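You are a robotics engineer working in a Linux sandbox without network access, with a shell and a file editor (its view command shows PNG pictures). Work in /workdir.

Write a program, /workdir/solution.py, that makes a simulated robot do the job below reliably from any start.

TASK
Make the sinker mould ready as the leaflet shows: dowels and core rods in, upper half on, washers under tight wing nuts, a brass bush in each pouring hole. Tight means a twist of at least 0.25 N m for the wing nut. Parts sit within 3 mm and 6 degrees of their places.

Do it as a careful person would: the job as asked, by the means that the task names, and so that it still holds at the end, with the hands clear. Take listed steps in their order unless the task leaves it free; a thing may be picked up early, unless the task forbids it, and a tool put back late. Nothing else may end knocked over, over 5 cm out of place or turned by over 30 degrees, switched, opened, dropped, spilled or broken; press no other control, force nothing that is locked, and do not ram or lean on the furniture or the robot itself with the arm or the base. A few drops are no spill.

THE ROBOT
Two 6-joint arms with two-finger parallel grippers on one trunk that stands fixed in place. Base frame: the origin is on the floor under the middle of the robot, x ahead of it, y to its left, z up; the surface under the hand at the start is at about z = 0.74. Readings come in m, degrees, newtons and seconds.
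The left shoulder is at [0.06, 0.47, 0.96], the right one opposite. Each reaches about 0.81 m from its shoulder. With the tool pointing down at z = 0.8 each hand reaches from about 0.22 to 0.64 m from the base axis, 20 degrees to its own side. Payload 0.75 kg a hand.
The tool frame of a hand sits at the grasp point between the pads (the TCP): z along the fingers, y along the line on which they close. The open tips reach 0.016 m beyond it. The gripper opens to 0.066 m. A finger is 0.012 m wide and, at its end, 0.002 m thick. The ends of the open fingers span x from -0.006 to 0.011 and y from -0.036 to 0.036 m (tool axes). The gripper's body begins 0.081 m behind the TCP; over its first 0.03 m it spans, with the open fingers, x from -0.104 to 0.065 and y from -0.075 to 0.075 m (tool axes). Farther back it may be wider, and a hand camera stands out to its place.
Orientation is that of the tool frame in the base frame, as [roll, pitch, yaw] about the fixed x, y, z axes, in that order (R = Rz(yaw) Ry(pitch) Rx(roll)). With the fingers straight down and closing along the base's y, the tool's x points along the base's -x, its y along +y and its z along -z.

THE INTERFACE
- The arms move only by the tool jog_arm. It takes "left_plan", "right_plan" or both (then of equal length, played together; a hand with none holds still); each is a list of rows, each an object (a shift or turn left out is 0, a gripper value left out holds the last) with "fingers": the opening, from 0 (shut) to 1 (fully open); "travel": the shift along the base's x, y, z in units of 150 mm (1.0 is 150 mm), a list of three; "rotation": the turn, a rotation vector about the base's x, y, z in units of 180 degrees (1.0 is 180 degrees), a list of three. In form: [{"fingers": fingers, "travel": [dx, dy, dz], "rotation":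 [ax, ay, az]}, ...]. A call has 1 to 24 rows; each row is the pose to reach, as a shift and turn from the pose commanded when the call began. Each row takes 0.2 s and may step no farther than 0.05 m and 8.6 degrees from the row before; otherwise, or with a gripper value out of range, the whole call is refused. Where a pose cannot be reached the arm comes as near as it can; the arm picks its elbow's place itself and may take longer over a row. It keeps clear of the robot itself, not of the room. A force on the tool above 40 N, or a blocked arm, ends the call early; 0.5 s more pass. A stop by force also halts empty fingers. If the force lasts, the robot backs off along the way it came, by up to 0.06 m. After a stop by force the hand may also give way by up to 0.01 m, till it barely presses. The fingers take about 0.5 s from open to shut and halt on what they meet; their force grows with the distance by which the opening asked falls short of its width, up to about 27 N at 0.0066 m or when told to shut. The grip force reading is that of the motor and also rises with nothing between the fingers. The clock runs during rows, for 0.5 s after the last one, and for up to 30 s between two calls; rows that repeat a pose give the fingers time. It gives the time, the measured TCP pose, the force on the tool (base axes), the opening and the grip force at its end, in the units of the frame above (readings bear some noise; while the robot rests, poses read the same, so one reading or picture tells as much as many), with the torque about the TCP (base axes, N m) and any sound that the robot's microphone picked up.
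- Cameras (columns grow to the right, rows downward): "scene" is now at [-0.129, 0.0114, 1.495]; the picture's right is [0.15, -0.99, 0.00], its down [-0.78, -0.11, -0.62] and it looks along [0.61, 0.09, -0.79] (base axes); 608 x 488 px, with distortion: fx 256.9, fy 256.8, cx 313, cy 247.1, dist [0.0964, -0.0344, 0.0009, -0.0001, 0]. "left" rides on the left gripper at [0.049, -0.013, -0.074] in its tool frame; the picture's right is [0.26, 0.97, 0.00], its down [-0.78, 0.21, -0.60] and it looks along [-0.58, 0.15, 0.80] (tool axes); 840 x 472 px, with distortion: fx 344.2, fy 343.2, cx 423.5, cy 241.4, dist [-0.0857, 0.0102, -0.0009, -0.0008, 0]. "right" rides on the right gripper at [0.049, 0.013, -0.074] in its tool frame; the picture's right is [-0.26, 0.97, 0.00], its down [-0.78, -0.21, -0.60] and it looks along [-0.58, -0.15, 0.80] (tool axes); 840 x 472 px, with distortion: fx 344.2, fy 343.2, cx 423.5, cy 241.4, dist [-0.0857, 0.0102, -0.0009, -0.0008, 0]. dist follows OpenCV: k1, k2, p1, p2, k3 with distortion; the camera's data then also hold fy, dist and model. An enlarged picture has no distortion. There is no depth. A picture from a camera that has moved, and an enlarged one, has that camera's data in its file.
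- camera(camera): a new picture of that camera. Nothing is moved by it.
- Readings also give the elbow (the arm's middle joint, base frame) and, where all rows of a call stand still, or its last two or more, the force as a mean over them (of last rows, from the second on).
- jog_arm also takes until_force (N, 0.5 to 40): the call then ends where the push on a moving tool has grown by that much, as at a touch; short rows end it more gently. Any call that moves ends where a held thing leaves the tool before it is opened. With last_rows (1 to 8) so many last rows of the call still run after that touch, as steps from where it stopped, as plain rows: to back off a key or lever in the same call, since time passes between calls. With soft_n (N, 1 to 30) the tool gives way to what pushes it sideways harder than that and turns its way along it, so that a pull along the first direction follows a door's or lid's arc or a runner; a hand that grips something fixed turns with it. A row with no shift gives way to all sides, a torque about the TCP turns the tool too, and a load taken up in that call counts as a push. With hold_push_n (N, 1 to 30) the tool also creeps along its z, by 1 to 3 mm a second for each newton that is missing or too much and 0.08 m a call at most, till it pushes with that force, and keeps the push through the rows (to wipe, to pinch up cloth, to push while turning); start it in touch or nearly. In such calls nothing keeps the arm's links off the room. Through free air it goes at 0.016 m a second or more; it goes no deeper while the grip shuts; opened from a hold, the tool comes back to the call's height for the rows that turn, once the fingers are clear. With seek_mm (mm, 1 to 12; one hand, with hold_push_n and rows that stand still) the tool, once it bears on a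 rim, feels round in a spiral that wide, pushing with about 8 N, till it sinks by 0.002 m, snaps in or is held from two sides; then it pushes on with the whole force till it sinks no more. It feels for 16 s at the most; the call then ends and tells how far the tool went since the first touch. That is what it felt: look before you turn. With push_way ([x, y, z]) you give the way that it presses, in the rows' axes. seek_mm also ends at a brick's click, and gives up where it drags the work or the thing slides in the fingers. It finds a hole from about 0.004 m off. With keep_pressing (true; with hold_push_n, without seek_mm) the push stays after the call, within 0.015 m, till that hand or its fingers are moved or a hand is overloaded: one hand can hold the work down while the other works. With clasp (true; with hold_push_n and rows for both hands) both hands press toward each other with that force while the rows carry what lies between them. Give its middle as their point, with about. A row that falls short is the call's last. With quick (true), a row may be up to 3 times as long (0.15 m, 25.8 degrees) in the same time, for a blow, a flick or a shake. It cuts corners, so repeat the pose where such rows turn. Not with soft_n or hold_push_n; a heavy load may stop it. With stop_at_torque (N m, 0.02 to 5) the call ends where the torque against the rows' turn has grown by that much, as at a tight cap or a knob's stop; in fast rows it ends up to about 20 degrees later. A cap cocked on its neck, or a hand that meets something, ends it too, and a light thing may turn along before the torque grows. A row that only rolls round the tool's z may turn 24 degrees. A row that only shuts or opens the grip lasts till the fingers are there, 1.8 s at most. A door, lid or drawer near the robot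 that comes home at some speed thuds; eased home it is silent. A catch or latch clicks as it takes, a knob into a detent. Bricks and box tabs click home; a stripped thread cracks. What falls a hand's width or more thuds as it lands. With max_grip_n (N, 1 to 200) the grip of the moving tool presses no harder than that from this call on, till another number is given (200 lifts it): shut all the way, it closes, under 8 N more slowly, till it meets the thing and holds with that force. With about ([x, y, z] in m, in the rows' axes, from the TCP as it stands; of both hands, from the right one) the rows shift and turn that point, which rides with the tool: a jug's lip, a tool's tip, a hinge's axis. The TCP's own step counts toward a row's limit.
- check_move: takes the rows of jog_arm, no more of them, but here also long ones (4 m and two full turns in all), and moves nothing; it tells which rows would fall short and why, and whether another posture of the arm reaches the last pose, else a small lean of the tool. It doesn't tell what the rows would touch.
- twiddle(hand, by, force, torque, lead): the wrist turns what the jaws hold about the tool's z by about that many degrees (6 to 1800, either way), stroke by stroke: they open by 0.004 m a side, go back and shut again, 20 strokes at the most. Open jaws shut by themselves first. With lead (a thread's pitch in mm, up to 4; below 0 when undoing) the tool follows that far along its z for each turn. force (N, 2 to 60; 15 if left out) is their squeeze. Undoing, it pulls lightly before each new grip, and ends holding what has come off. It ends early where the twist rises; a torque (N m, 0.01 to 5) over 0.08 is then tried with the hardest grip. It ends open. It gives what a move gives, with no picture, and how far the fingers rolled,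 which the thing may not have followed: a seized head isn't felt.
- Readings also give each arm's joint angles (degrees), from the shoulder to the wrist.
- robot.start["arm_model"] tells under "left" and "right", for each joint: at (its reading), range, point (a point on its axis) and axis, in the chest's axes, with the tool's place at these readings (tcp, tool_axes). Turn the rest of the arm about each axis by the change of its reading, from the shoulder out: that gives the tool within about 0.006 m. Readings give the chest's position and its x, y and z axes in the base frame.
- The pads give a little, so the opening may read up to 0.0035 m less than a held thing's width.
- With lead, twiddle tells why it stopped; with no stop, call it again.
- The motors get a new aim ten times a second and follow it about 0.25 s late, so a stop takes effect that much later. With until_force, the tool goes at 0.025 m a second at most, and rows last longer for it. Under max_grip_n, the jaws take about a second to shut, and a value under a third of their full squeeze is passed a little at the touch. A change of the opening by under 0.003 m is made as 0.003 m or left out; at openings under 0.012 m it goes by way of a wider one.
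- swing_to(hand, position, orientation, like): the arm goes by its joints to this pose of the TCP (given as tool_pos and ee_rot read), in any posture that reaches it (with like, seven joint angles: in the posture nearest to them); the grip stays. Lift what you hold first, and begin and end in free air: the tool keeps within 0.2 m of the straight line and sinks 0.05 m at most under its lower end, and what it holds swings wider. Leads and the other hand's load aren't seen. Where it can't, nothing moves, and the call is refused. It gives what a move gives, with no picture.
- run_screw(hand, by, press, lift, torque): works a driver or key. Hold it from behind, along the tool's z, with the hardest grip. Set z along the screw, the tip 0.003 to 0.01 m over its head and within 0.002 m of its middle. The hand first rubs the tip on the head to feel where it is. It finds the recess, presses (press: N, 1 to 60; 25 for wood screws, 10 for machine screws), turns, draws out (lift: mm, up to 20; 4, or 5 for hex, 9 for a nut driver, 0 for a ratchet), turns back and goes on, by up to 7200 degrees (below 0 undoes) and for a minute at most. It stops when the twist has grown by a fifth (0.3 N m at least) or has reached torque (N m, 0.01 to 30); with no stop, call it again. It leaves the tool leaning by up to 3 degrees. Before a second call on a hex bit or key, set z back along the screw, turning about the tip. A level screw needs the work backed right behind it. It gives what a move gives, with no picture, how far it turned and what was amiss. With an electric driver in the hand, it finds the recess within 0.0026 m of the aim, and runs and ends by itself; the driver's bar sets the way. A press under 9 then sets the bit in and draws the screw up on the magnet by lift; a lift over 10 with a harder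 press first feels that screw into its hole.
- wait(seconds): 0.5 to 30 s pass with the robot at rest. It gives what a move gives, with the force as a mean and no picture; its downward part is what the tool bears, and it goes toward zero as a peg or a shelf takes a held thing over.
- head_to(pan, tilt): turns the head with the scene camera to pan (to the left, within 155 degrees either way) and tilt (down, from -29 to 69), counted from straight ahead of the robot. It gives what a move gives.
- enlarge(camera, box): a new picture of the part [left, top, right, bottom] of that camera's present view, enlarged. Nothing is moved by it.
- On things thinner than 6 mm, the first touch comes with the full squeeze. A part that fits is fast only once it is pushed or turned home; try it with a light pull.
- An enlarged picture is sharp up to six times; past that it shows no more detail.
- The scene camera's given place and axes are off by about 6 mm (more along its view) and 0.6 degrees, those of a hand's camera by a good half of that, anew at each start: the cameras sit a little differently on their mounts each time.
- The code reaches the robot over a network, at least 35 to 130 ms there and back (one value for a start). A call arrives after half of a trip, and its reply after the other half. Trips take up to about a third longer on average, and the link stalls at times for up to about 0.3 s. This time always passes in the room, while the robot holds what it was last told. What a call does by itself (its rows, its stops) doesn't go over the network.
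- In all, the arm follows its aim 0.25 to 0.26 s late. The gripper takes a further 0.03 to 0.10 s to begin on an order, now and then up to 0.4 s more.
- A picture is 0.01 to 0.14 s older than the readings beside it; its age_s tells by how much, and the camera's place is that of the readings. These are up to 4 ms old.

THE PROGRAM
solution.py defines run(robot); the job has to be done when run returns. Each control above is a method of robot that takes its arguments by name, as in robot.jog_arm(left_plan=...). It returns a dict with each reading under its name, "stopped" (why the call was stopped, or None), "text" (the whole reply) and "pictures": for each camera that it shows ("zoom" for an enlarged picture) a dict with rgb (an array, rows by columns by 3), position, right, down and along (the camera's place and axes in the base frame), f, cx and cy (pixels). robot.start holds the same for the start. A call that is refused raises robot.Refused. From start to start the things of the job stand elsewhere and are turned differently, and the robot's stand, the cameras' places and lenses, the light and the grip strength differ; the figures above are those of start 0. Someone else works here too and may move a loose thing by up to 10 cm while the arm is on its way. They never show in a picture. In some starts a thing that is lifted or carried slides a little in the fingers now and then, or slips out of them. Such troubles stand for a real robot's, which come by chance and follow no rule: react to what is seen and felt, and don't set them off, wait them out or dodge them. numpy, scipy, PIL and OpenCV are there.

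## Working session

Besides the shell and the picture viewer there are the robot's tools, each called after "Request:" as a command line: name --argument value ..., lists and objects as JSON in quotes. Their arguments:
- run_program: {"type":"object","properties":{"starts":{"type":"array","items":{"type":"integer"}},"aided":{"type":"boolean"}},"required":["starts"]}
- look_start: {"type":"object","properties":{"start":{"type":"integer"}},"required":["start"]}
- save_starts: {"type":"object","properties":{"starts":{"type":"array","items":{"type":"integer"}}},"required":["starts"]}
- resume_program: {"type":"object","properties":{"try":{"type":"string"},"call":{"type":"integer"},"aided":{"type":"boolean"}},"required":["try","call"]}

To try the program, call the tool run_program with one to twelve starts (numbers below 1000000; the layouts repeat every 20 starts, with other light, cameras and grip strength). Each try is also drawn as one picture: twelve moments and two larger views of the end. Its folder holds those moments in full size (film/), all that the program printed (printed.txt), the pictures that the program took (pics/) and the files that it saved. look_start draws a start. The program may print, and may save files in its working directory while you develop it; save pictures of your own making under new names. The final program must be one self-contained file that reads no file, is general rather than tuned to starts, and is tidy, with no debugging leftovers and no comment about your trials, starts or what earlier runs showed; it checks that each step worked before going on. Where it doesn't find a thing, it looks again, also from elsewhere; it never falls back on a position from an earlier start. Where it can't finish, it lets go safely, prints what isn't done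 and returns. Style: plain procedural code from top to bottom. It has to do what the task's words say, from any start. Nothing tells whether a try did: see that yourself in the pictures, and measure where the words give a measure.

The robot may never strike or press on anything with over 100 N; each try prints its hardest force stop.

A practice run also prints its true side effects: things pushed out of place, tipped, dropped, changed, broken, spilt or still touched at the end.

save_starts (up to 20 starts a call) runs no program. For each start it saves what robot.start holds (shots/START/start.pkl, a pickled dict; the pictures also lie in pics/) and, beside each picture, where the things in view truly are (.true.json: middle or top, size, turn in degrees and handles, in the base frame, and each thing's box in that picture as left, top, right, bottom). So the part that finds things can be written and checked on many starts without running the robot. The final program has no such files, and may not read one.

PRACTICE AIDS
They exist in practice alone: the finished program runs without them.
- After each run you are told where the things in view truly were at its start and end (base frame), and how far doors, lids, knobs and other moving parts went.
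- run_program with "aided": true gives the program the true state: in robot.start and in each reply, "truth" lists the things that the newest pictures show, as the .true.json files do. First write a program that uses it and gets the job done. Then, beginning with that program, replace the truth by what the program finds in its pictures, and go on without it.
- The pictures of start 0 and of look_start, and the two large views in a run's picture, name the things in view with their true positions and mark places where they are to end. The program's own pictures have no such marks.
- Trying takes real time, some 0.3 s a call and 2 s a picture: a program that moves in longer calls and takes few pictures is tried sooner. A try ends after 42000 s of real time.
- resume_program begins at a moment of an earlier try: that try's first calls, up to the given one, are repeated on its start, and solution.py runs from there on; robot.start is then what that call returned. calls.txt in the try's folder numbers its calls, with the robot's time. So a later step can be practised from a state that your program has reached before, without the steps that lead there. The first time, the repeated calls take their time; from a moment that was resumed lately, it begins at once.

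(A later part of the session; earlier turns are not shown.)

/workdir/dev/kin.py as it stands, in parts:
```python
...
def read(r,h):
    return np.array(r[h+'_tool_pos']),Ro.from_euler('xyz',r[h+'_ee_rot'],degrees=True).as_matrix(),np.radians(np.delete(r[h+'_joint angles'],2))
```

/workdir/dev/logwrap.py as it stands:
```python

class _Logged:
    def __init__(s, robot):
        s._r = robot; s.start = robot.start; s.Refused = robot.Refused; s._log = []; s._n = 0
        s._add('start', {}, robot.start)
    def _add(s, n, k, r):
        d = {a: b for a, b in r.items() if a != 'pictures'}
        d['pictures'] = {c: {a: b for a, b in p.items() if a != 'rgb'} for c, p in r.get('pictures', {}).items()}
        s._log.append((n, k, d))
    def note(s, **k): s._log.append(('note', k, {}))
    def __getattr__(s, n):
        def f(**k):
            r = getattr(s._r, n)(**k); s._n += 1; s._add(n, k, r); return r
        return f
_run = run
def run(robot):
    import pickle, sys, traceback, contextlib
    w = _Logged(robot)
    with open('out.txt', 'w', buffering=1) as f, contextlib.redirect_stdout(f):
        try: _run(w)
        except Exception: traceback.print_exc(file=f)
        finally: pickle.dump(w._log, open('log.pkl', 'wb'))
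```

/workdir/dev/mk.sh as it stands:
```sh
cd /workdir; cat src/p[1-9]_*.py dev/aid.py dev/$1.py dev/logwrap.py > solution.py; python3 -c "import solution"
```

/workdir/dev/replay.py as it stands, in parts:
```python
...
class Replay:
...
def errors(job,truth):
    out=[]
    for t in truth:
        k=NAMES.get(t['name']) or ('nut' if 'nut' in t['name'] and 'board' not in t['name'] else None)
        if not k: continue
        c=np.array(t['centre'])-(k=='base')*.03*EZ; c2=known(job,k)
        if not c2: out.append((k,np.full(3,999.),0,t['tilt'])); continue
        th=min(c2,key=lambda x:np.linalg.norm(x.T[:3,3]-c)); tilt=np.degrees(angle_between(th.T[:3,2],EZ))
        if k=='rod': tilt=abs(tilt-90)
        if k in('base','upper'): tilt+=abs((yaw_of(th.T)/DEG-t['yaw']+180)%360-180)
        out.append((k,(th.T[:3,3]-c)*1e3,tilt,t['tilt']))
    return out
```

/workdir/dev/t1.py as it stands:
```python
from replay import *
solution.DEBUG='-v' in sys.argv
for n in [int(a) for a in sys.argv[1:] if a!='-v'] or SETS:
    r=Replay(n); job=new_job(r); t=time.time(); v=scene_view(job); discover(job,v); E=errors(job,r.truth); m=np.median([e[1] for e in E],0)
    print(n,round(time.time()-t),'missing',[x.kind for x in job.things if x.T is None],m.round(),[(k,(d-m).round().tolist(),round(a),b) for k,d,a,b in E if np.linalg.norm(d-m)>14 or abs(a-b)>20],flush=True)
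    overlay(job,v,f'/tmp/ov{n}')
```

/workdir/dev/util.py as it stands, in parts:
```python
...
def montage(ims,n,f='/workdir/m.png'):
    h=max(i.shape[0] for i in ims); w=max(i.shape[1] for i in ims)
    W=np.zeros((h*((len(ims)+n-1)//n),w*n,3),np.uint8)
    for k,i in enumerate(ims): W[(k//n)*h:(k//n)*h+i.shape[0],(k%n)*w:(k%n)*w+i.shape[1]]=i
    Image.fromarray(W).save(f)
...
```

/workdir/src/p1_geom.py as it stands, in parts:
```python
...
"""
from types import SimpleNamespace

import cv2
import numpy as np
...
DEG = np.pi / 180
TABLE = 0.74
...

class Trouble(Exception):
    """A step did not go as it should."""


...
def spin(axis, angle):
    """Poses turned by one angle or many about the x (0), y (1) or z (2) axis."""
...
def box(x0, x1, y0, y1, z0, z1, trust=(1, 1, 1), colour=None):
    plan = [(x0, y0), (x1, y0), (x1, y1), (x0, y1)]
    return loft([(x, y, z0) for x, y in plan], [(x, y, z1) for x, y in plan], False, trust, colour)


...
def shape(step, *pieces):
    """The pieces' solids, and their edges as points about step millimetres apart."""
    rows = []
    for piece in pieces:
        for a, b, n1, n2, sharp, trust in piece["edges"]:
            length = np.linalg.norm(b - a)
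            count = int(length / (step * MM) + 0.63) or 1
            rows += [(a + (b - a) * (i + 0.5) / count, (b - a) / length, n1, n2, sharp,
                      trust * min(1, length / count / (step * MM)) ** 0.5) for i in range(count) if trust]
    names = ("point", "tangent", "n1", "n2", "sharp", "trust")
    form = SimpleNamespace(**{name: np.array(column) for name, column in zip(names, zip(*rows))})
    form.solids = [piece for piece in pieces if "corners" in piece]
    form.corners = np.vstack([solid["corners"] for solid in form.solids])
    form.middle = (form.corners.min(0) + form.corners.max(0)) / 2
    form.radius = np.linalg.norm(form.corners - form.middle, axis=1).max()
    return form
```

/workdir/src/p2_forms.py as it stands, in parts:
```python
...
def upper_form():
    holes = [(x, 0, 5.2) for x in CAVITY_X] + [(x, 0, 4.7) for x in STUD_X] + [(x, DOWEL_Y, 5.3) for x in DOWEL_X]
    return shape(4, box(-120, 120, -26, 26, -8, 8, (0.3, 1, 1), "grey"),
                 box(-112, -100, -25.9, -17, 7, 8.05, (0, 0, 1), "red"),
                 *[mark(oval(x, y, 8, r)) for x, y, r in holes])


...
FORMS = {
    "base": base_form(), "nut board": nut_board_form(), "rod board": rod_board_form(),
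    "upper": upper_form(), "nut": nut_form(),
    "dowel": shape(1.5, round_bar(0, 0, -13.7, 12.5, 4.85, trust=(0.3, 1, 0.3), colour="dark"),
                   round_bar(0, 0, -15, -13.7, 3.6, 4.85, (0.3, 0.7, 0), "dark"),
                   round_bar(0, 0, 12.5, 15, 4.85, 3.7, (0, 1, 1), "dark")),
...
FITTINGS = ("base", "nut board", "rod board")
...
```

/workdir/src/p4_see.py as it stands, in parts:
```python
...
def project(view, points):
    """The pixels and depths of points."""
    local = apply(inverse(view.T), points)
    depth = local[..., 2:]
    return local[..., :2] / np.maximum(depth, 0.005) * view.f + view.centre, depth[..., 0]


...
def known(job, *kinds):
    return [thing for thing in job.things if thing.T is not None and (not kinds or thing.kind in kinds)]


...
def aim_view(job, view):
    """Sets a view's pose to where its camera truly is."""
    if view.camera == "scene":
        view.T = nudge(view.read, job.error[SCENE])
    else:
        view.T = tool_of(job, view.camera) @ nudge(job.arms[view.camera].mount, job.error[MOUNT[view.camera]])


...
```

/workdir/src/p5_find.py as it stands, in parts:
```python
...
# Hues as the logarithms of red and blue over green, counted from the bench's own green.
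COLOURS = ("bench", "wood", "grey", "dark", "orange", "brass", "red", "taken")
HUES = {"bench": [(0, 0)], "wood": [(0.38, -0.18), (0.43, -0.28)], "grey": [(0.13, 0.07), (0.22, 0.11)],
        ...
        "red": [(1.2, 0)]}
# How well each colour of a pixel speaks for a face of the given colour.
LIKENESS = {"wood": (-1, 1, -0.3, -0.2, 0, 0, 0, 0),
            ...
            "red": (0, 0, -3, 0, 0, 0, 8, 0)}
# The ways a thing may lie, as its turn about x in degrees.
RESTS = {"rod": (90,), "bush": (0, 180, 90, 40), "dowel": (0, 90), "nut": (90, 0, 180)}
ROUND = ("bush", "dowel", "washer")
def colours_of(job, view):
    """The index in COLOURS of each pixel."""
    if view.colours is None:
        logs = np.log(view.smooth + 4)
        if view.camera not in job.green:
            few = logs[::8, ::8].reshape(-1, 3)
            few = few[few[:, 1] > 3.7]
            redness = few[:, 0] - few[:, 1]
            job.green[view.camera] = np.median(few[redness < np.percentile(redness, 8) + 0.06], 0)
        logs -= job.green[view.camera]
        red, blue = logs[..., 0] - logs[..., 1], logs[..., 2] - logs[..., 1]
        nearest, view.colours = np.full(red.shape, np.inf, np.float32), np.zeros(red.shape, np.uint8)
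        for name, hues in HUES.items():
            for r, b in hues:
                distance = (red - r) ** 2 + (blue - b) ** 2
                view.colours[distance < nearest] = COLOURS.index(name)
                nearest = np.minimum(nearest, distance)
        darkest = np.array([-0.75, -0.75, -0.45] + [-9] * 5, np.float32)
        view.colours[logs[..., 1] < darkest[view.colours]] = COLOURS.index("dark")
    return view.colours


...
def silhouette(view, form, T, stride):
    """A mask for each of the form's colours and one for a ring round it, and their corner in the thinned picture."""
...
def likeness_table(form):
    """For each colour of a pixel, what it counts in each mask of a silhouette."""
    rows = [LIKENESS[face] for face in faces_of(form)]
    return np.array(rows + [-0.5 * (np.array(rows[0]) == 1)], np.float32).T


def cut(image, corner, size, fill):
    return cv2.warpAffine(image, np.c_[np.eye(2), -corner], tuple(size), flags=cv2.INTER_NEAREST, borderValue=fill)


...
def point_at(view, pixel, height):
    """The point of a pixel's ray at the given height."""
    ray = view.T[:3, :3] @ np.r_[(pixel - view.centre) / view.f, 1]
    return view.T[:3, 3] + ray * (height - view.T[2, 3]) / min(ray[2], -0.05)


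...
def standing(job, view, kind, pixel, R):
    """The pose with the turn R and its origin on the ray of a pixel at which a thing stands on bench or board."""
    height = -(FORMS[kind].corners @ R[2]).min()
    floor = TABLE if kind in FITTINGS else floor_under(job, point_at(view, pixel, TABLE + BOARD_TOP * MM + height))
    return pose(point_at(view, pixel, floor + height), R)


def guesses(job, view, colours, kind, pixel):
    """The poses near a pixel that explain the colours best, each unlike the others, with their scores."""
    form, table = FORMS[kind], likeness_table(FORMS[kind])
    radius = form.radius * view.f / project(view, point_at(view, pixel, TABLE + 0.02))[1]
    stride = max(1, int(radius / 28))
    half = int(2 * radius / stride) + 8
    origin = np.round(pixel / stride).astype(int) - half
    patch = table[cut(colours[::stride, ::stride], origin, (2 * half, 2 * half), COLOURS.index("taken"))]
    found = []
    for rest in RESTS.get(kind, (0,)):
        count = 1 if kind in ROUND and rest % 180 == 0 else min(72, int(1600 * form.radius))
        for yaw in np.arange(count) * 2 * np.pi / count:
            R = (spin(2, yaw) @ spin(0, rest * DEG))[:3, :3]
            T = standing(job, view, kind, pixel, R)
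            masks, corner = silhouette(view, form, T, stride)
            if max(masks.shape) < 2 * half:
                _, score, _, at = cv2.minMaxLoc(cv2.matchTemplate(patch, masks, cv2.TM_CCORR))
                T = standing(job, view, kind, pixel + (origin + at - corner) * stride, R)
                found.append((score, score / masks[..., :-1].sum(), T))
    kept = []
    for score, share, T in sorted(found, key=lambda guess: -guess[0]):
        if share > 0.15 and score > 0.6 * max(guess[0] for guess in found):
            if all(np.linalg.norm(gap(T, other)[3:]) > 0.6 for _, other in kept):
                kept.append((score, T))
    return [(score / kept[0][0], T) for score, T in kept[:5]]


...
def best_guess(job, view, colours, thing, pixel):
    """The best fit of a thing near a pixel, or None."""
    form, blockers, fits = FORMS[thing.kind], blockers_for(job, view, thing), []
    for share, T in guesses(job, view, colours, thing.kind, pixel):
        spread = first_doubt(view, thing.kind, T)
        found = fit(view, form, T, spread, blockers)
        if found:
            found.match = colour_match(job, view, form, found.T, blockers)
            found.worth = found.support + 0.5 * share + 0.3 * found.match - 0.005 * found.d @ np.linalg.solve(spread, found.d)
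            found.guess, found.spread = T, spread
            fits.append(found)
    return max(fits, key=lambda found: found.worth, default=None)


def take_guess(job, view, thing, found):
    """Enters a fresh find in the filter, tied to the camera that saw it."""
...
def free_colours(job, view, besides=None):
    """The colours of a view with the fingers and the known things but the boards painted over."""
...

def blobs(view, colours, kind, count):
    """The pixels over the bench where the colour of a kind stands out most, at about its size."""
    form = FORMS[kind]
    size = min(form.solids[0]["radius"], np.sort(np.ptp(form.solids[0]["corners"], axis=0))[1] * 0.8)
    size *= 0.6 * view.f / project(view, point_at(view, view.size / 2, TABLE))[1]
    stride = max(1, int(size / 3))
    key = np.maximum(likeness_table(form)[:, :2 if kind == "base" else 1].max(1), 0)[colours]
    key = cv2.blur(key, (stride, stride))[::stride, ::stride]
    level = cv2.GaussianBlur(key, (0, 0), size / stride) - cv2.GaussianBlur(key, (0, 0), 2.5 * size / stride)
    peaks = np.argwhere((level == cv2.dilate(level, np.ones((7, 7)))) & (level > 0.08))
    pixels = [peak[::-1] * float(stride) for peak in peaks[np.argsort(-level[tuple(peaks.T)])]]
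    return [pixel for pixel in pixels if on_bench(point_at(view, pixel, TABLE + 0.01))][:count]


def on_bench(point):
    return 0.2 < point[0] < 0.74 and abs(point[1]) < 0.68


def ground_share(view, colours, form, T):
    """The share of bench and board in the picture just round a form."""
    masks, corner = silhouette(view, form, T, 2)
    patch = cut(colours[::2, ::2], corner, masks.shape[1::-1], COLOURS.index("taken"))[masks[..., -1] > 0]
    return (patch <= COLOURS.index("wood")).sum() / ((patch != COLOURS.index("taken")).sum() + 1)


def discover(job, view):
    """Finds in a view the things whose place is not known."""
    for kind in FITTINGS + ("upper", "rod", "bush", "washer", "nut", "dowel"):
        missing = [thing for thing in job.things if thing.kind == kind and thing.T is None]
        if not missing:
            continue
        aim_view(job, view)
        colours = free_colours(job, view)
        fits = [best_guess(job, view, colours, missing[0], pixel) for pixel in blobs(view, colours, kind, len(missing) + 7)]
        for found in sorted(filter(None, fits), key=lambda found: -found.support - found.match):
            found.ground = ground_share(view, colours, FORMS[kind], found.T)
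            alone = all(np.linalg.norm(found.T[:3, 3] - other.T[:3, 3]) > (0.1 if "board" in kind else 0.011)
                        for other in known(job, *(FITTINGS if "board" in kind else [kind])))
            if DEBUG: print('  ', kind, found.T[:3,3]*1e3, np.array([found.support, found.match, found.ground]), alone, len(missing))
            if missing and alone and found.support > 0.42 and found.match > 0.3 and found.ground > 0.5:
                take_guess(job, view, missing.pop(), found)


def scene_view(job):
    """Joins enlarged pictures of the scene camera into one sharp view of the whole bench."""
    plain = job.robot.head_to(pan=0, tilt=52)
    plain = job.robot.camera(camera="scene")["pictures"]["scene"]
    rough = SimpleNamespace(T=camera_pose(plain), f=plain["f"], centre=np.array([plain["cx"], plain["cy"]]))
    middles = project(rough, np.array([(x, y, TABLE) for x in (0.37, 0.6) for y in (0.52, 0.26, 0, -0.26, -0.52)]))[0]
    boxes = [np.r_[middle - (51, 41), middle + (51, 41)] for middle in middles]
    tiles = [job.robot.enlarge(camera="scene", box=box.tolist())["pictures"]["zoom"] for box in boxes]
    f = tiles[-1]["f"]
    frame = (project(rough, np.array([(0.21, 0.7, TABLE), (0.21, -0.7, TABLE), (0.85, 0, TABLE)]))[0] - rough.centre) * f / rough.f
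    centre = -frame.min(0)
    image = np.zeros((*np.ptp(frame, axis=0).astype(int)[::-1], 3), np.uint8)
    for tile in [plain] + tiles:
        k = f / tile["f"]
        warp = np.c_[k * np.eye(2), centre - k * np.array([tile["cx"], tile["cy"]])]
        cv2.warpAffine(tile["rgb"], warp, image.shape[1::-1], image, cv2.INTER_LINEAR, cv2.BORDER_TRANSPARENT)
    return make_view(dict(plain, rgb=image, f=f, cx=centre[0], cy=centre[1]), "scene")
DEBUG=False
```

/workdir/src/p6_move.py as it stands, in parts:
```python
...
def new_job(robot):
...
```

```bash
cd /workdir; sed -i 's/SimpleNamespace(/Record(/g' src/*.py; python3 - <<'E'
s=open('src/p1_geom.py').read()
s=s.replace('from types import SimpleNamespace\n\n','')
s=s.replace('''class Trouble(Exception):''','''class Record:
    """Named values."""

    def __init__(self, **values):
        vars(self).update(values)


class Trouble(Exception):''')
open('src/p1_geom.py','w').write(s)
E
echo 'def run(robot): pass' > dev/e0.py; bash dev/mk.sh e0; cd dev; python3 t1.py 24 -v
```

```text
   base [528.63 -49.87 740.  ] [0.78 0.93 0.98] True 1
   base [271.36 409.3  740.  ] [0.14 0.69 0.33] True 0
   base [ 252.88 -354.79  740.  ] [0.21 0.58 0.01] True 0
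   base [283.14 175.69 740.  ] [0.32 0.45 0.36] True 0
   base [ 268.39 -514.24  740.  ] [0.14 0.61 0.42] True 0
   base [ 750.93 -623.74  740.  ] [0.13 0.33 0.34] True 0
   nut board [538.82 260.05 740.  ] [0.63 0.91 0.92] True 1
   nut board [ 544.12 -341.26  740.  ] [0.83 0.7  0.85] True 0
   rod board [539.05 262.14 740.  ] [0.75 0.91 0.92] False 1
   rod board [ 543.26 -339.84  740.  ] [0.45 0.7  0.85] True 1
   upper [ 606.94 -343.    761.42] [0.82 0.64 0.98] True 1
   upper [246.51 461.85 743.97] [0.22 0.95 0.  ] True 0
   upper [ 243.07 -495.38  745.63] [0.2  0.96 0.  ] True 0
   upper [ 777.33 -767.51  749.84] [0.13 0.96 0.04] True 0
   upper [ 722.33 -578.5   740.27] [0.32 0.76 0.41] True 0
   upper [ 246.2  -408.27  743.28] [0.2  0.87 0.02] True 0
   upper [ 716.83 -569.47  745.06] [0.31 0.76 0.43] True 0
   upper [679.16 649.55 739.66] [0.16 0.76 0.41] True 0
   rod [415.81 134.18 746.76] [0.83 0.77 0.98] True 5
   rod [415.64 134.16 746.98] [0.83 0.76 0.98] False 4
   rod [415.64 134.16 746.98] [0.83 0.76 0.98] False 4
   rod [650.93 388.71 747.84] [0.82 0.71 0.98] True 4
   rod [489.05 304.61 757.63] [0.82 0.66 0.99] True 3
   rod [493.09 258.72 757.95] [0.8  0.64 1.  ] True 2
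   rod [496.71 212.62 758.97] [0.79 0.64 0.99] True 1
   rod [ 278.83 -223.67  758.18] [0.52 0.42 0.15] True 0
   rod [ 278.83 -223.67  758.18] [0.52 0.42 0.15] True 0
   rod [ 278.83 -223.67  758.18] [0.52 0.42 0.15] True 0
   rod [ 278.83 -223.67  758.18] [0.52 0.42 0.15] True 0
   rod [320.11  24.94 748.46] [0.51 0.35 0.24] True 0
   bush [577.99 311.12 760.54] [0.82 0.88 0.9 ] True 5
   bush [606.98 270.52 761.91] [0.85 0.83 1.  ] True 4
   bush [403.89 391.27 748.74] [0.84 0.83 0.88] True 3
   bush [483.03 417.73 750.9 ] [0.81 0.79 0.95] True 2
   bush [534.12 419.12 750.25] [0.76 0.78 0.93] True 1
   bush [ 291.12 -139.68  746.03] [0.6  0.8  0.05] True 0
   bush [ 290.36 -108.03  747.52] [0.53 0.79 0.05] True 0
   bush [287.24 103.6  752.63] [0.57 0.2  0.01] True 0
   washer [ 738.44 -185.83  742.17] [0.47 0.87 0.01] True 2
   washer [ 311.49 -401.91  743.7 ] [0.33 0.93 0.28] True 2
   washer [211.98 493.81 739.09] [0.27 0.85 0.  ] True 2
   washer [ 212.66 -476.41  741.34] [0.24 0.59 0.  ] True 2
   washer [ 212.34 -515.59  741.62] [0.24 0.56 0.  ] True 2
   washer [ 212.34 -515.59  741.62] [0.24 0.56 0.  ] True 2
   washer [ 212.92 -601.24  739.59] [0.14 0.53 0.  ] True 2
   nut [ 416.7  -369.21  748.53] [0.8  0.9  0.84] True 2
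   nut [ 416.7  -369.21  748.53] [0.8  0.9  0.84] False 1
   nut [ 419.92 -306.26  745.5 ] [0.76 0.77 0.54] True 1
   nut [ 697.04 -185.39  749.95] [0.37 0.97 0.44] True 0
   nut [ 306.89 -345.77  750.52] [0.36 0.92 0.3 ] True 0
   nut [716.86 -98.03 752.27] [0.27 0.96 0.12] True 0
   nut [ 311.94 -244.07  752.82] [0.23 0.89 0.41] True 0
   nut [ 304.9  -284.73  749.23] [0.24 0.87 0.24] True 0
   nut [ 312.9  -201.74  750.93] [0.2  0.91 0.41] True 0
   dowel [ 732.73 -180.68  743.45] [0.61 0.8  0.02] True 2
   dowel [ 671.08 -406.14  745.45] [0.81 0.6  0.99] True 2
   dowel [ 314.23 -126.26  745.23] [0.46 0.93 0.34] True 1
   dowel [ 316.96 -404.22  746.03] [0.52 0.79 0.43] True 1
   dowel [ 481.87 -304.51  756.93] [0.64 0.57 0.8 ] True 1
   dowel [ 435.29 -427.79  766.45] [0.81 0.4  1.  ] True 0
   dowel [ 427.29 -298.1   743.  ] [0.65 0.54 0.44] True 0
   dowel [318.24 418.45 745.6 ] [0.31 0.58 0.43] True 0
   dowel [ 477.49 -238.31  764.75] [0.57 0.28 0.8 ] True 0
24 22 missing ['washer', 'washer'] [ 5. -5. -0.] [('rod', [10.0, 5.0, -10.0], 1, 0), ('dowel', [12.0, -8.0, -9.0], 92, 0), ('washer', [994.0, 1004.0, 999.0], 0, 0), ('dowel', [46.0, 123.0, -10.0], 90, 0), ('washer', [994.0, 1004.0, 999.0], 0, 0)]
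```

```bash
cd /workdir; python3 - <<'E'
s=open('src/p5_find.py').read()
i=s.index('def blobs'); j=s.index('def ground_share')
s=s[:i]+'''def blobs(view, colours, kind, count):
    """The pixels where the colour of a kind stands out most from bench and boards, at about its size."""
    form = FORMS[kind]
    size = min(form.solids[0]["radius"], np.sort(np.ptp(form.solids[0]["corners"], axis=0))[1] * 0.8)
    size *= 0.6 * view.f / project(view, point_at(view, view.size / 2, TABLE))[1]
    stride = max(1, int(size / 3))

    def mean(image, width):
        small = cv2.blur(image.astype(np.float32), (stride, stride))[::stride, ::stride]
        return cv2.GaussianBlur(small, (0, 0), width * size / stride)

    key = np.maximum(likeness_table(form)[:, :2 if kind == "base" else 1].max(1), 0)[colours]
    level = mean(key, 1) - mean(key, 2.5)
    ground = mean(colours <= COLOURS.index("wood"), 2.5) / (mean(colours != COLOURS.index("taken"), 2.5) + 0.01)
    peaks = np.argwhere((level == cv2.dilate(level, np.ones((7, 7)))) & (level > 0.08) & (ground > 0.45))
    pixels = []
    for peak in peaks[np.argsort(-level[tuple(peaks.T)])]:
        pixel = peak[::-1] * float(stride)
        x, y, _ = point_at(view, pixel, TABLE + 0.01)
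        if 0.22 < x < 0.74 and abs(y) < 0.68 and all(np.linalg.norm(pixel - other) > 2 * size for other in pixels):
            pixels.append(pixel)
    return pixels[:count]


'''+s[j:]
i=s.index('def discover'); j=s.index('def scene_view')
s=s[:i]+'''def convincing(found):
    return found.support > 0.45 and found.match > 0.25 and found.ground > 0.5


def discover(job, view):
    """Finds in a view the things whose place is not known, large ones first."""
    for kinds in (("base",), ("nut board", "rod board"), ("upper",), ("rod", "bush"), ("washer", "nut", "dowel")):
        missing = {kind: [thing for thing in job.things if thing.kind == kind and thing.T is None] for kind in kinds}
        aim_view(job, view)
        colours = free_colours(job, view)
        fits = [best_guess(job, view, colours, things[0], pixel) for kind, things in missing.items() if things
                for pixel in blobs(view, colours, kind, len(things) + 4)]
        taken = []
        for found in sorted(filter(None, fits), key=lambda found: -found.support - 0.3 * found.match):
            apart = 0.1 if found.kind in FITTINGS else 0.015
            others = taken + [thing.T for thing in known(job, *kinds) if not thing.hand]
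            alone = all(np.linalg.norm(found.T[:3, 3] - T[:3, 3]) > apart for T in others)
            if DEBUG: print('  ', found.kind, found.T[:3,3]*1e3, np.array([found.support, found.match, found.ground]), alone, len(missing[found.kind]))
            if missing[found.kind] and alone and convincing(found):
                take_guess(job, view, missing[found.kind].pop(), found)


'''.replace("        taken = []\n","").replace("taken + [thing.T","[thing.T")+s[j:]
s=s.replace('''            found.guess, found.spread = T, spread
''','''            found.ground = ground_share(view, colours, form, found.T)
            found.kind, found.guess, found.spread = thing.kind, T, spread
''')
open('src/p5_find.py','w').write(s)
E
bash dev/mk.sh e0; cd dev; (OMP_NUM_THREADS=1 python3 t1.py 0 1 22 3 24 25 26 27 28 9 > /tmp/o1 2>&1 & OMP_NUM_THREADS=1 python3 t1.py 10 11 32 33 34 15 36 37 18 39 > /tmp/o2 2>&1; wait); cat /tmp/o1 /tmp/o2
```

```text
0 14 missing ['rod'] [ 5.  2. -1.] [('rod', [1.0, -0.0, 1.0], 0, 90), ('rod', [-1.0, -46.0, 1.0], 0, 0)]
1 14 missing ['rod'] [-1.  6. -0.] [('rod', [-173.0, 3.0, 7.0], 1, 16)]
22 11 missing ['dowel', 'rod'] [11. -6. -1.] [('rod', [-0.0, 47.0, -0.0], 0, 0), ('dowel', [-125.0, -91.0, -12.0], 1, 0)]
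3 11 missing ['rod'] [ 4. -2. -1.] [('rod', [1.0, 46.0, 0.0], 0, 0), ('dowel', [10.0, -4.0, -8.0], 83, 0)]
24 13 missing [] [ 4. -6. -1.] [('rod', [11.0, 5.0, -10.0], 1, 0), ('dowel', [13.0, -8.0, -9.0], 92, 0)]
25 12 missing ['rod', 'rod'] [ 6.  4. -2.] [('rod', [-16.0, -54.0, 1.0], 0, 0), ('rod', [34.0, 70.0, 0.0], 0, 0)]
26 13 missing ['rod', 'rod', 'nut'] [ 1. -2. -1.] [('rod', [-70.0, -122.0, 9.0], 0, 12), ('rod', [1.0, 47.0, -1.0], 0, 0), ('rod', [-0.0, -1.0, -7.0], 6, 30)]
27 14 missing ['rod'] [ 1.  8. -1.] [('rod', [-2.0, 46.0, 0.0], 0, 0)]
28 16 missing ['rod'] [ 4.  1. -2.] [('rod', [-2.0, -46.0, 1.0], 0, 0)]
9 18 missing ['rod'] [-2.  8. -1.] [('rod', [41.0, -36.0, 0.0], 1, 0), ('rod', [-3.0, 2.0, -0.0], 0, 90)]
10 14 missing ['rod', 'rod'] [ 5. -5. -0.] [('rod', [-34.0, -48.0, 1.0], 1, 0), ('rod', [-0.0, 46.0, 1.0], 1, 0)]
11 14 missing ['rod'] [ 8. -1. -1.] [('rod', [-0.0, -46.0, 0.0], 0, 0)]
32 16 missing ['rod', 'rod'] [12.  8. -1.] [('rod', [-98.0, -7.0, -13.0], 0, 0), ('rod', [-1.0, 46.0, 1.0], 0, 0)]
33 12 missing ['dowel', 'rod'] [14. -5. -1.] [('bush', [-3.0, -4.0, -0.0], 3, 180), ('rod', [37.0, 46.0, 0.0], 0, 0)]
34 12 missing ['dowel', 'upper'] [ 6. -8. -2.] [('upper', [993.0, 1007.0, 1001.0], 0, 0), ('dowel', [22.0, 100.0, -0.0], 11, 0)]
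15 11 missing ['rod'] [ 8. -3. -1.] [('rod', [10.0, 7.0, -10.0], 12, 13), ('rod', [-0.0, 46.0, 0.0], 0, 0)]
36 10 missing ['rod', 'upper'] [ -3. -18.  -1.] [('rod', [0.0, -3.0, -0.0], 1, 90), ('rod', [0.0, -1.0, 0.0], 0, 90), ('rod', [-39.0, 49.0, 1.0], 1, 0), ('upper', [1002.0, 1017.0, 1000.0], 0, 0), ('dowel', [1.0, -5.0, -8.0], 89, 0)]
37 15 missing [] [-5.  6. -0.] []
18 18 missing ['rod', 'rod'] [ 4. -6. -4.] [('rod', [-78.0, -55.0, -13.0], 6, 0), ('rod', [-78.0, -9.0, -13.0], 6, 0), ('dowel', [6.0, -6.0, -6.0], 90, 0), ('dowel', [6.0, -6.0, -7.0], 92, 0)]
39 17 missing ['rod', 'rod', 'upper'] [ 8. -4. -1.] [('rod', [-69.0, -32.0, -0.0], 1, 0), ('rod', [0.0, 46.0, 0.0], 0, 0), ('upper', [991.0, 1003.0, 1000.0], 0, 0)]
```

```bash
cd /workdir/dev; python3 t1.py 26 34 22 -v | grep -v "bush\|board\|base" | cut -c1-100
```

```text
   upper [ 555.07 -228.19  759.84] [0.84 0.65 0.93] True 1
   upper [819.3  119.1  746.54] [0.39 0.89 0.07] True 0
   upper [ 251.68 -413.93  754.22] [0.27 0.55 0.44] True 0
   rod [446.16 363.64 756.47] [0.82 0.69 1.  ] True 5
   rod [445.2  409.08 757.74] [0.82 0.68 1.  ] True 4
   rod [445.91 409.57 756.84] [0.82 0.68 1.  ] False 3
   rod [445.44 363.14 757.36] [0.81 0.69 1.  ] False 3
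   rod [388.79 254.92 756.05] [0.72 0.7  0.82] True 3
   rod [ 266.93 -145.89  750.76] [0.55 0.16 0.53] True 2
   rod [ 266.05 -143.82  752.67] [0.54 0.14 0.54] True 2
   rod [ 265.3  -160.67  751.26] [0.48 0.23 0.54] True 2
   dowel [ 365.75 -283.82  755.01] [0.78 0.93 0.72] True 2
   nut [ 387.33 -337.08  757.8 ] [0.77 0.81 0.81] True 2
   nut [ 387.17 -336.99  758.03] [0.77 0.81 0.81] False 1
   dowel [ 421.59 -332.17  767.47] [0.8  0.58 1.  ] True 1
   washer [ 429.69 -199.78  754.88] [0.77 0.61 0.99] True 2
   washer [ 429.53 -139.11  755.21] [0.77 0.55 0.99] True 1
   dowel [ 381.2  -312.13  747.04] [0.79 0.14 0.51] True 0
   washer [ 373.21 -286.77  741.72] [0.49 0.69 0.76] True 0
   dowel [ 423.2  -199.02  756.93] [0.53 0.35 0.8 ] False 0
   dowel [369.34 248.4  745.41] [0.57 0.11 0.97] True 0
   nut [ 369.87 -284.22  748.85] [0.54 0.11 0.62] False 1
   dowel [ 418.22 -132.9   764.88] [0.31 0.23 0.67] True 0
26 16 missing ['rod', 'rod', 'nut'] [ 1. -2. -1.] [('rod', [-70.0, -122.0, 9.0], 0, 12), ('rod', [1.
   upper [792.17  12.07 763.47] [0.42 0.92 0.15] True 1
   upper [ 782.82 -187.03  749.37] [0.34 0.88 0.08] True 1
   rod [536.69 427.63 740.77] [0.83 0.76 0.96] True 5
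   rod [416.33 360.17 759.97] [0.84 0.57 0.99] True 4
   rod [448.36 257.78 757.59] [0.82 0.64 1.  ] True 3
   rod [447.41 211.36 758.55] [0.82 0.63 0.99] True 2
   rod [447.63 165.48 758.02] [0.77 0.64 1.  ] True 1
   rod [ 262.44 -204.22  756.57] [0.63 0.18 0.51] True 0
   rod [271.49  30.63 753.02] [ 0.49 -0.17  0.37] True 0
   rod [268.39 149.89 760.21] [ 0.47 -0.17  0.45] True 0
   rod [270.69 150.95 756.11] [ 0.46 -0.18  0.46] True 0
   nut [ 349.8  -326.38  745.45] [0.75 0.82 0.92] True 2
   nut [ 493.87 -275.64  759.57] [0.76 0.77 0.85] True 1
   washer [ 431.15 -305.54  755.24] [0.76 0.7  0.99] True 2
   dowel [ 501.95 -324.57  764.72] [0.81 0.48 1.  ] True 2
   washer [ 431.23 -244.91  755.28] [0.72 0.66 0.98] True 1
   dowel [ 424.63 -246.12  756.44] [0.56 0.58 0.77] False 1
   dowel [ 424.47 -305.39  757.54] [0.51 0.65 0.76] False 1
   nut [ 570.31 -442.04  765.43] [0.43 0.82 0.45] True 0
   dowel [ 494.6  -281.75  760.16] [0.6  0.08 0.72] False 1
   nut [ 572.99 -229.95  763.71] [0.35 0.82 0.42] True 0
34 15 missing ['dowel', 'upper'] [ 6. -8. -2.] [('upper', [993.0, 1007.0, 1001.0], 0, 0), ('dowel', 
   upper [ 564.2  -181.53  759.92] [0.84 0.66 0.98] True 1
   rod [458.82 319.19 757.97] [0.82 0.65 1.  ] True 5
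   rod [459.51 458.56 756.26] [0.82 0.64 1.  ] True 4
   rod [459.24 458.34 756.58] [0.82 0.64 1.  ] False 3
   rod [459.71 412.35 756.32] [0.81 0.65 0.99] True 3
   rod [531.58 536.1  757.41] [0.79 0.65 0.98] True 2
   nut [ 346.15 -158.18  743.45] [0.78 0.83 0.96] True 2
   nut [ 346.15 -158.18  743.45] [0.78 0.83 0.96] False 1
   dowel [ 377.51 -211.38  754.26] [0.8  0.73 0.87] True 2
   nut [ 376.7  -275.    746.52] [0.79 0.71 0.65] True 1
   nut [ 376.7  -275.    746.52] [0.79 0.71 0.65] False 0
   washer [ 439.2  -152.67  754.5 ] [0.75 0.58 1.  ] True 2
   washer [439.27 -92.   754.41] [0.76 0.53 1.  ] True 1
   dowel [ 380.92 -280.09  745.65] [0.56 0.55 0.52] False 1
   dowel [ 437.23 -146.19  755.74] [0.58 0.33 0.83] False 1
   dowel [ 346.62 -153.9   745.9 ] [0.59 0.28 0.65] False 1
   washer [ 380.31 -268.03  744.4 ] [0.55 0.33 0.6 ] False 0
   washer [ 373.95 -282.44  742.15] [0.51 0.36 0.61] False 0
   washer [ 386.71 -209.74  740.6 ] [0.5  0.34 0.96] True 0
   washer [ 351.3  -159.84  740.82] [0.5  0.21 0.7 ] False 0
   nut [235.08 166.5  751.14] [0.39 0.42 0.12] True 0
   nut [266.85 233.02 748.02] [0.29 0.68 0.37] True 0
   dowel [427.16 -86.   762.38] [ 0.47 -0.    0.67] True 1
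22 14 missing ['dowel', 'rod'] [11. -6. -1.] [('rod', [-0.0, 47.0, -0.0], 0, 0), ('dowel', [-125.0, 
```

```bash
cd /workdir/dev; cat > t2.py <<'E'
from replay import *
PAL=np.array([(60,120,80),(210,180,130),(190,200,255),(0,0,0),(255,60,0),(255,230,0),(255,0,255),(255,255,255)],np.uint8)
ims=[]
for n in (22,34,26,18):
    r=Replay(n); job=new_job(r); v=scene_view(job); aim_view(job,v); c=colours_of(job,v)
    u,w=project(v,np.array([.44,-.27 if n!=22 else -.17,.75]))[0].astype(int); sl=np.s_[w-170:w+190,u-230:u+230]
    ims+=[v.smooth[sl].astype(np.uint8),PAL[c[sl]]]
montage(ims,4)
E
python3 t2.py
```

```text
(no output)
```

View /workdir/m.png

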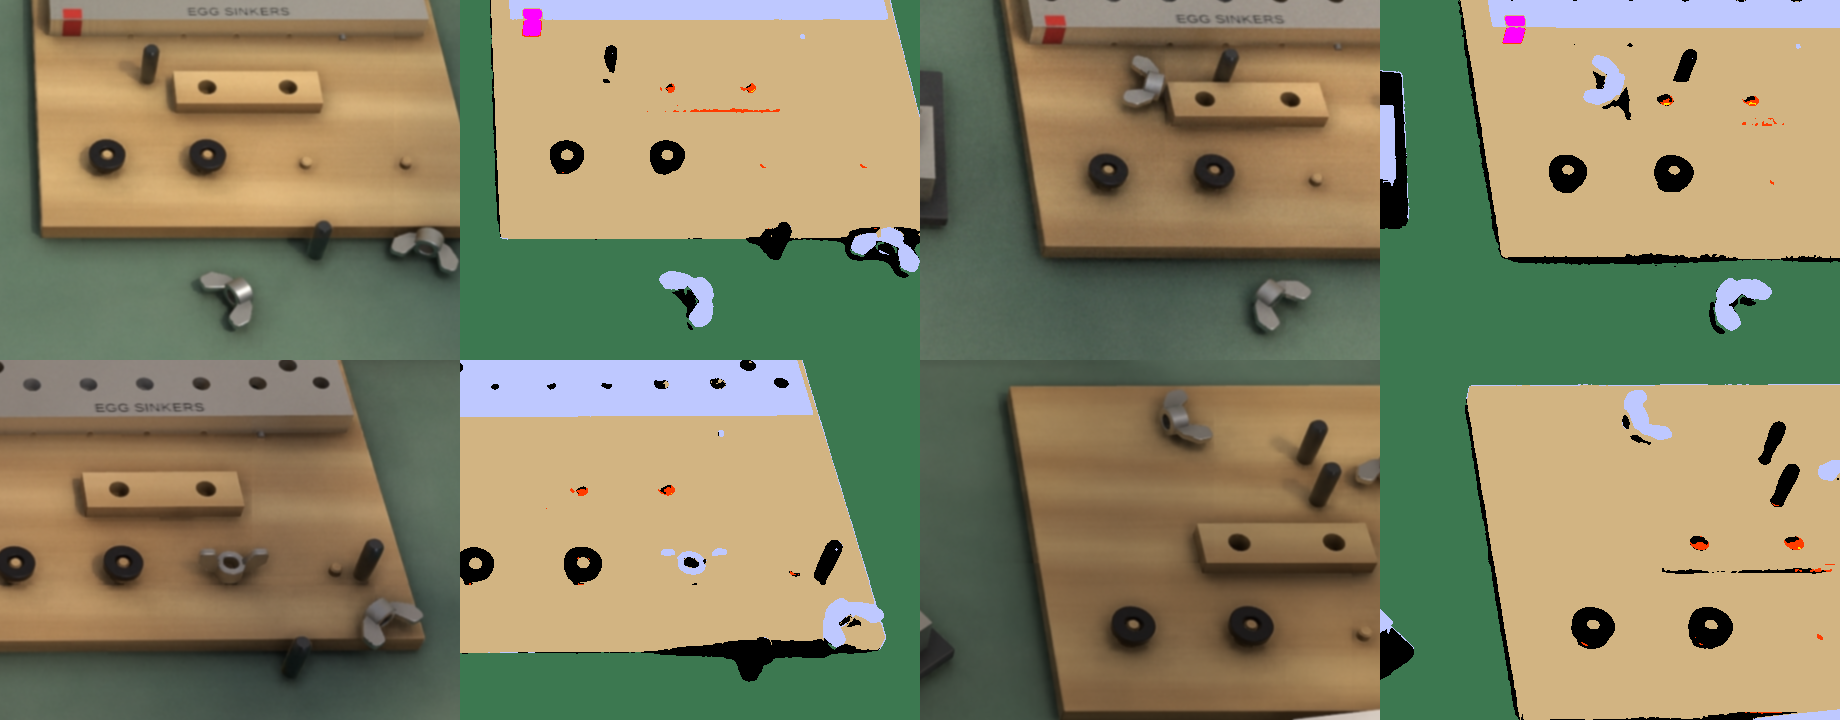

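```bash
cd /workdir; python3 - <<'E'
s=open('src/p5_find.py').read()
s=s.replace('''COLOURS = ("bench", "wood", "grey", "dark", "orange", "brass", "red", "taken")''','''COLOURS = ("bench", "wood", "dim", "grey", "dark", "orange", "brass", "red", "taken")
BENCH, WOOD, DIM, GREY, DARK, TAKEN = 0, 1, 2, 3, 4, 8''')
i=s.index('# How well each colour'); j=s.index('# The ways a thing')
s=s[:i]+'''# How well each colour of a pixel speaks for a face of the given colour. Dim is shadow, or metal that mirrors the ground.
LIKENESS = {"wood": (-1, 1, 0, -0.3, -0.2, 0, 0, 0, 0),
            "grey": (-1, -0.6, 0.25, 1, 0.3, -1, -1, 0, -0.5),
            "dark": (-1, -1, 0.35, 0.1, 1, -1, -1, -1, -0.5),
            "orange": (-1, -0.7, -0.5, -1, -0.5, 1, -0.3, 0, -0.5),
            "brass": (-1, -0.8, -0.4, -1, -0.2, -0.2, 1, -1, -0.5),
            "red": (0, 0, 0, -3, 0, 0, 0, 8, 0)}
'''+s[j:]
i=s.index('        darkest = '); j=s.index('    return view.colours')
s=s[:i]+'''        stride = 4 if view.camera == "scene" else 8
        few = cv2.medianBlur(view.smooth[::stride, ::stride, 1].astype(np.uint8), 17)
        shade = np.log((view.smooth[..., 1] + 4) / (cv2.resize(few, tuple(view.size)) + np.float32(4)))
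        ground, level = view.colours <= WOOD, logs[..., 1]
        view.colours[ground & (shade < -0.28)] = DIM
        view.colours[ground & (shade < -0.7) & (level < -0.7) | (view.colours == GREY) & (level < -0.45)] = DARK
'''+s[j:]
s=s.replace('COLOURS.index("taken")','TAKEN').replace('(patch <= COLOURS.index("wood"))','(patch <= DIM)')
s=s.replace('''    ground = mean(colours <= COLOURS.index("wood"), 2.5) / (mean(colours != TAKEN, 2.5) + 0.01)
''','''    ground = mean(colours <= DIM, 2.5) / (mean(colours != TAKEN, 2.5) - mean(key == 1, 2.5) * (kind in ("rod", "upper")) + 0.01)
''').replace("(level > 0.08) & (ground > 0.45)","(level > 0.06) & (ground > (0.65 if kind == \"rod\" else 0.45))")
s=s.replace("> 2 * size for other in pixels)","> (3.5 if kind == \"rod\" else 2) * size for other in pixels)")
s=s.replace("len(things) + 4)]","len(things) + (2 if kind in FITTINGS else 6))]")
open('src/p5_find.py','w').write(s)
s=open('dev/replay.py').read()
s=s.replace("if k=='rod': tilt=abs(tilt-90)","if k=='rod': tilt=abs(tilt-90); t=dict(t,tilt=0 if t['tilt']==90 else t['tilt'])")
open('dev/replay.py','w').write(s)
E
bash dev/mk.sh e0; cd dev; cat > all.sh <<'E'
cd /workdir/dev; export OMP_NUM_THREADS=1; python3 $1 0 1 22 3 24 25 26 27 28 9 > /tmp/o1 2>&1 & python3 $1 10 11 32 33 34 15 36 37 18 39 > /tmp/o2 2>&1; wait; cat /tmp/o1 /tmp/o2
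E
bash all.sh t1.py
```

```text
0 19 missing ['rod', 'rod'] [ 4.  2. -1.] [('rod', [-95.0, -115.0, 11.0], 0, 0), ('rod', [-0.0, -46.0, 1.0], 0, 0)]
1 17 missing [] [-2.  6. -0.] [('rod', [15.0, 10.0, -23.0], 37, 16)]
22 21 missing ['rod'] [10. -6. -1.] [('rod', [-1.0, 46.0, 0.0], 0, 0)]
3 17 missing ['rod', 'rod'] [ 4. -2. -1.] [('rod', [-10.0, -74.0, 0.0], 0, 0), ('rod', [1.0, 46.0, -0.0], 0, 0), ('dowel', [24.0, 21.0, 11.0], 1, 90)]
24 17 missing [] [ 4. -6. -0.] [('rod', [11.0, 5.0, -10.0], 1, 0), ('dowel', [13.0, -8.0, -9.0], 92, 0)]
25 19 missing ['rod', 'rod'] [ 6.  4. -2.] [('rod', [-16.0, -54.0, 1.0], 0, 0), ('rod', [34.0, 70.0, 0.0], 0, 0)]
26 19 missing ['rod', 'rod', 'upper'] [ 2. -1. -1.] [('rod', [-69.0, -121.0, 7.0], 0, 12), ('rod', [0.0, 47.0, -1.0], 0, 0), ('rod', [-2.0, -3.0, -5.0], 5, 30), ('upper', [997.0, 1000.0, 1000.0], 0, 0)]
27 20 missing [] [ 0.  8. -1.] [('rod', [-1.0, -46.0, 0.0], 0, 0), ('dowel', [10.0, -6.0, -10.0], 98, 0)]
28 21 missing ['rod'] [ 4.  1. -2.] [('rod', [-2.0, -46.0, 1.0], 0, 0)]
9 20 missing ['rod'] [-2.  9. -1.] [('rod', [41.0, -37.0, 0.0], 1, 0)]
10 14 missing ['rod', 'rod'] [ 5. -5. -0.] [('rod', [-34.0, -48.0, 1.0], 1, 0), ('rod', [-0.0, 46.0, 1.0], 1, 0)]
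11 18 missing ['rod', 'rod'] [ 7. -1. -1.] [('rod', [38.0, -69.0, -0.0], 0, 0), ('rod', [-0.0, -46.0, 1.0], 0, 0)]
32 23 missing [] [13.  6. -0.] []
33 16 missing [] [14. -5. -1.] [('rod', [-2.0, 46.0, 0.0], 0, 0)]
34 20 missing ['rod'] [ 5. -8. -1.] [('rod', [-1.0, -46.0, 2.0], 0, 0)]
15 19 missing ['rod'] [ 8. -3. -1.] [('rod', [9.0, 7.0, -10.0], 12, 13), ('rod', [-0.0, 46.0, 0.0], 0, 0)]
36 17 missing ['rod'] [ -3. -18.  -1.] [('rod', [-38.0, 49.0, 1.0], 1, 0)]
37 20 missing [] [-5.  6. -0.] []
18 21 missing ['rod'] [ 4. -6. -2.] [('rod', [-2.0, -46.0, 3.0], 0, 0), ('dowel', [5.0, -6.0, -8.0], 90, 0), ('dowel', [5.0, -6.0, -8.0], 92, 0)]
39 20 missing ['rod', 'rod', 'upper'] [ 8. -3. -1.] [('rod', [-69.0, -32.0, -0.0], 1, 0), ('rod', [-1.0, 46.0, 0.0], 0, 0), ('upper', [991.0, 1002.0, 1000.0], 0, 0)]
```

```bash
cd /workdir; python3 - <<'E'
s=open('src/p5_find.py').read()
i=s.index('    half = int(2 * radius'); j=s.index('    kept = []')
s=s[:i]+'''    at, found = np.round(pixel / stride).astype(int), []
    colours = np.ascontiguousarray(colours[::stride, ::stride])
    for rest in RESTS.get(kind, (0,)):
        count = 1 if kind in ROUND and rest % 180 == 0 else min(72, int(1600 * form.radius))
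        for yaw in np.arange(count) * 2 * np.pi / count:
            R = (spin(2, yaw) @ spin(0, rest * DEG))[:3, :3]
            masks, corner = silhouette(view, form, standing(job, view, kind, pixel, R), stride)
            size = np.array(masks.shape[1::-1])
            scores = cv2.matchTemplate(table[cut(colours, at - size + 1, 2 * size - 1, TAKEN)], masks, cv2.TM_CCORR)
            _, score, _, shift = cv2.minMaxLoc(scores * masks[::-1, ::-1].max(-1))
            T = standing(job, view, kind, pixel + (at - size + 1 + shift - corner) * stride, R)
            found.append((score, score / masks[..., :-1].sum(), T))
'''+s[j:]
s=s.replace('''    for score, share, T in sorted(found, key=lambda guess: -guess[0]):
        if share > 0.15 and score > 0.6 * max(guess[0] for guess in found):''','''    found.sort(key=lambda guess: -guess[0])
    for score, share, T in found:
        if share > 0.15 and score > 0.6 * found[0][0]:''')
s=s.replace('''            pixels.append(pixel)
''','''            pixels.append(pixel)
            if DEBUG: print('cand',kind,np.array([x,y,level[tuple(peak)],ground[tuple(peak)]]))
''')
open('src/p5_find.py','w').write(s)
E
bash dev/mk.sh e0; cd dev; python3 t1.py 39 -v | grep upper;  python3 -m cProfile -s tottime t1.py 26 | head -22 | cut -c1-160
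```

```text
cand upper [ 0.58 -0.48  0.41  0.7 ]
cand upper [0.67 0.12 0.31 0.94]
cand upper [ 0.64 -0.63  0.27  0.56]
cand upper [0.54 0.66 0.26 0.73]
cand upper [ 0.54 -0.33  0.25  0.93]
cand upper [0.44 0.66 0.25 0.77]
cand upper [0.66 0.03 0.23 0.8 ]
cand upper [ 0.71 -0.13  0.15  0.57]
cand upper [ 0.32 -0.44  0.09  0.94]
   upper [648.06  33.88 734.8 ] [0.42 0.68 0.56] True 1
   upper [648.06  33.88 734.8 ] [0.42 0.68 0.56] True 1
   upper [ 589.09 -481.42  751.38] [0.3  0.76 0.32] True 1
   upper [ 712.01 -674.2   747.34] [0.26 0.85 0.1 ] True 1
   upper [ 589.77 -503.92  743.53] [0.25 0.83 0.36] True 1
   upper [680.59 652.92 738.96] [0.17 0.78 0.41] True 1
   upper [586.49 649.93 741.11] [0.17 0.76 0.41] True 1
39 17 missing ['upper'] [ 8. -3. -1.] [('upper', [991.0, 1002.0, 1000.0], 0, 0)]
26 17 missing ['upper'] [ 2. -2. -1.] [('rod', [-1.0, -3.0, -6.0], 5, 30), ('upper', [997.0, 1001.0, 1000.0], 0, 0)]
         2758373 function calls (2742764 primitive calls) in 18.074 seconds

   Ordered by: internal time

   ncalls  tottime  percall  cumtime  percall filename:lineno(function)
     2993    5.785    0.002    5.785    0.002 {matchTemplate}
    87684    1.266    0.000    1.266    0.000 {method 'reduce' of 'numpy.ufunc' objects}
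      460    0.857    0.002    1.681    0.004 solution.py:489(edge_score)
       54    0.804    0.015    9.915    0.184 solution.py:786(guesses)
      603    0.632    0.001    0.639    0.001 _methods.py:98(_clip)
       55    0.381    0.007    0.381    0.007 {GaussianBlur}
    20544    0.358    0.000    0.491    0.000 _index_tricks_impl.py:344(__getitem__)
     3264    0.329    0.000    0.329    0.000 {warpAffine}
      138    0.307    0.002    0.431    0.003 solution.py:746(colour_match)
    52282    0.302    0.000    0.313    0.000 solution.py:64(apply)
     7159    0.275    0.000    0.858    0.000 solution.py:411(hidden_by)
    28671    0.250    0.000    0.250    0.000 {method 'astype' of 'numpy.ndarray' objects}
       45    0.232    0.005    0.232    0.005 {blur}
      143    0.222    0.002    0.233    0.002 solution.py:681(colours_of)
     2820    0.189    0.000    0.189    0.000 {remap}
     3253    0.188    0.000    1.058    0.000 solution.py:723(silhouette)
```

```bash
cd /workdir; python3 - <<'E'
s=open('src/p2_forms.py').read()
s=s.replace('''box(-120, 120, -26, 26, -8, 8, (0.3, 1, 1), "grey"),''','''box(-120, 120, -26, 26, -8, 8, (0.3, 1, 1)), box(-120, 120, -26, 26, 7, 8, (0, 0, 0), "grey"),''')
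open('src/p2_forms.py','w').write(s)
s=open('src/p5_find.py').read()
s=s.replace("[-0.5 * (np.array(rows[0]) == 1)]","[-1.0 * (np.array(rows[0]) == 1)]").replace("stride = max(1, int(radius / 28))","stride = max(1, round(radius / 28))")
s=s.replace('''            if DEBUG: print('cand',kind,np.array([x,y,level[tuple(peak)],ground[tuple(peak)]]))
''','')
open('src/p5_find.py','w').write(s)
E
bash dev/mk.sh e0; bash dev/all.sh t1.py
```

```text
0 16 missing [] [ 5.  3. -0.] []
1 15 missing [] [-2.  6. -0.] [('rod', [16.0, 9.0, -23.0], 37, 16)]
22 15 missing [] [10. -6. -1.] []
3 13 missing [] [ 3. -2. -1.] []
24 15 missing [] [ 4. -5. -1.] [('rod', [12.0, 6.0, -11.0], 2, 0), ('dowel', [13.0, -8.0, -9.0], 92, 0)]
25 16 missing [] [ 6.  4. -1.] []
26 16 missing ['upper'] [ 2. -2. -1.] [('rod', [-2.0, -3.0, -6.0], 6, 30), ('upper', [997.0, 1001.0, 1000.0], 0, 0)]
27 15 missing [] [ 1.  8. -1.] [('dowel', [9.0, -7.0, -11.0], 98, 0)]
28 17 missing [] [ 3.  1. -1.] []
9 14 missing [] [-3.  9. -1.] []
10 15 missing [] [ 6. -4. -0.] []
11 17 missing [] [ 8. -1. -1.] []
32 16 missing [] [13.  5. -1.] []
33 12 missing [] [14. -5. -1.] []
34 17 missing [] [ 5. -8. -1.] []
15 15 missing [] [ 7. -4. -1.] [('rod', [10.0, 7.0, -10.0], 12, 13)]
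36 15 missing [] [ -4. -18.  -1.] []
37 15 missing [] [-5.  6. -1.] []
18 13 missing [] [ 4. -5. -2.] [('rod', [9.0, 6.0, -9.0], 1, 0), ('dowel', [5.0, -6.0, -8.0], 91, 0), ('dowel', [5.0, -6.0, -8.0], 92, 0)]
39 15 missing [] [ 8. -3. -0.] []
```

```bash
cd /workdir/dev; cat > /tmp/b.py <<'E'
import sys; sys.path.insert(0,'/workdir/dev')
from replay import *
r=Replay(26); job=new_job(r); v=scene_view(job); aim_view(job,v); c=colours_of(job,v)
print([point_at(v,p,.75) for p in blobs(v,c,'upper',20)])
job.things=[t for t in job.things if t.kind in FITTINGS+('upper',)]; solution.DEBUG=True
discover(job,v)
E
python3 /tmp/b.py | grep -v "board\|base"; cd ..
```

```text
[array([0.41, 0.07, 0.75]), array([ 0.65, -0.52,  0.75]), array([ 0.64, -0.39,  0.75]), array([0.72, 0.19, 0.75]), array([ 0.55, -0.3 ,  0.75]), array([ 0.55, -0.2 ,  0.75]), array([ 0.47, -0.63,  0.75]), array([ 0.38, -0.34,  0.75])]
   upper [674.99 105.07 747.42] [0.41 0.9  0.51] True 1
   upper [240.9  -8.7 747.7] [0.44 0.46 0.73] True 1
   upper [240.83  -8.42 747.88] [0.44 0.46 0.73] True 1
   upper [ 650.78 -429.52  750.03] [0.34 0.8  0.59] True 1
   upper [241.58 547.49 747.54] [0.29 0.88 0.71] True 1
   upper [241.79 547.8  747.15] [0.29 0.88 0.71] True 1
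   upper [242.47 370.31 745.39] [0.33 0.55 0.65] True 1
```

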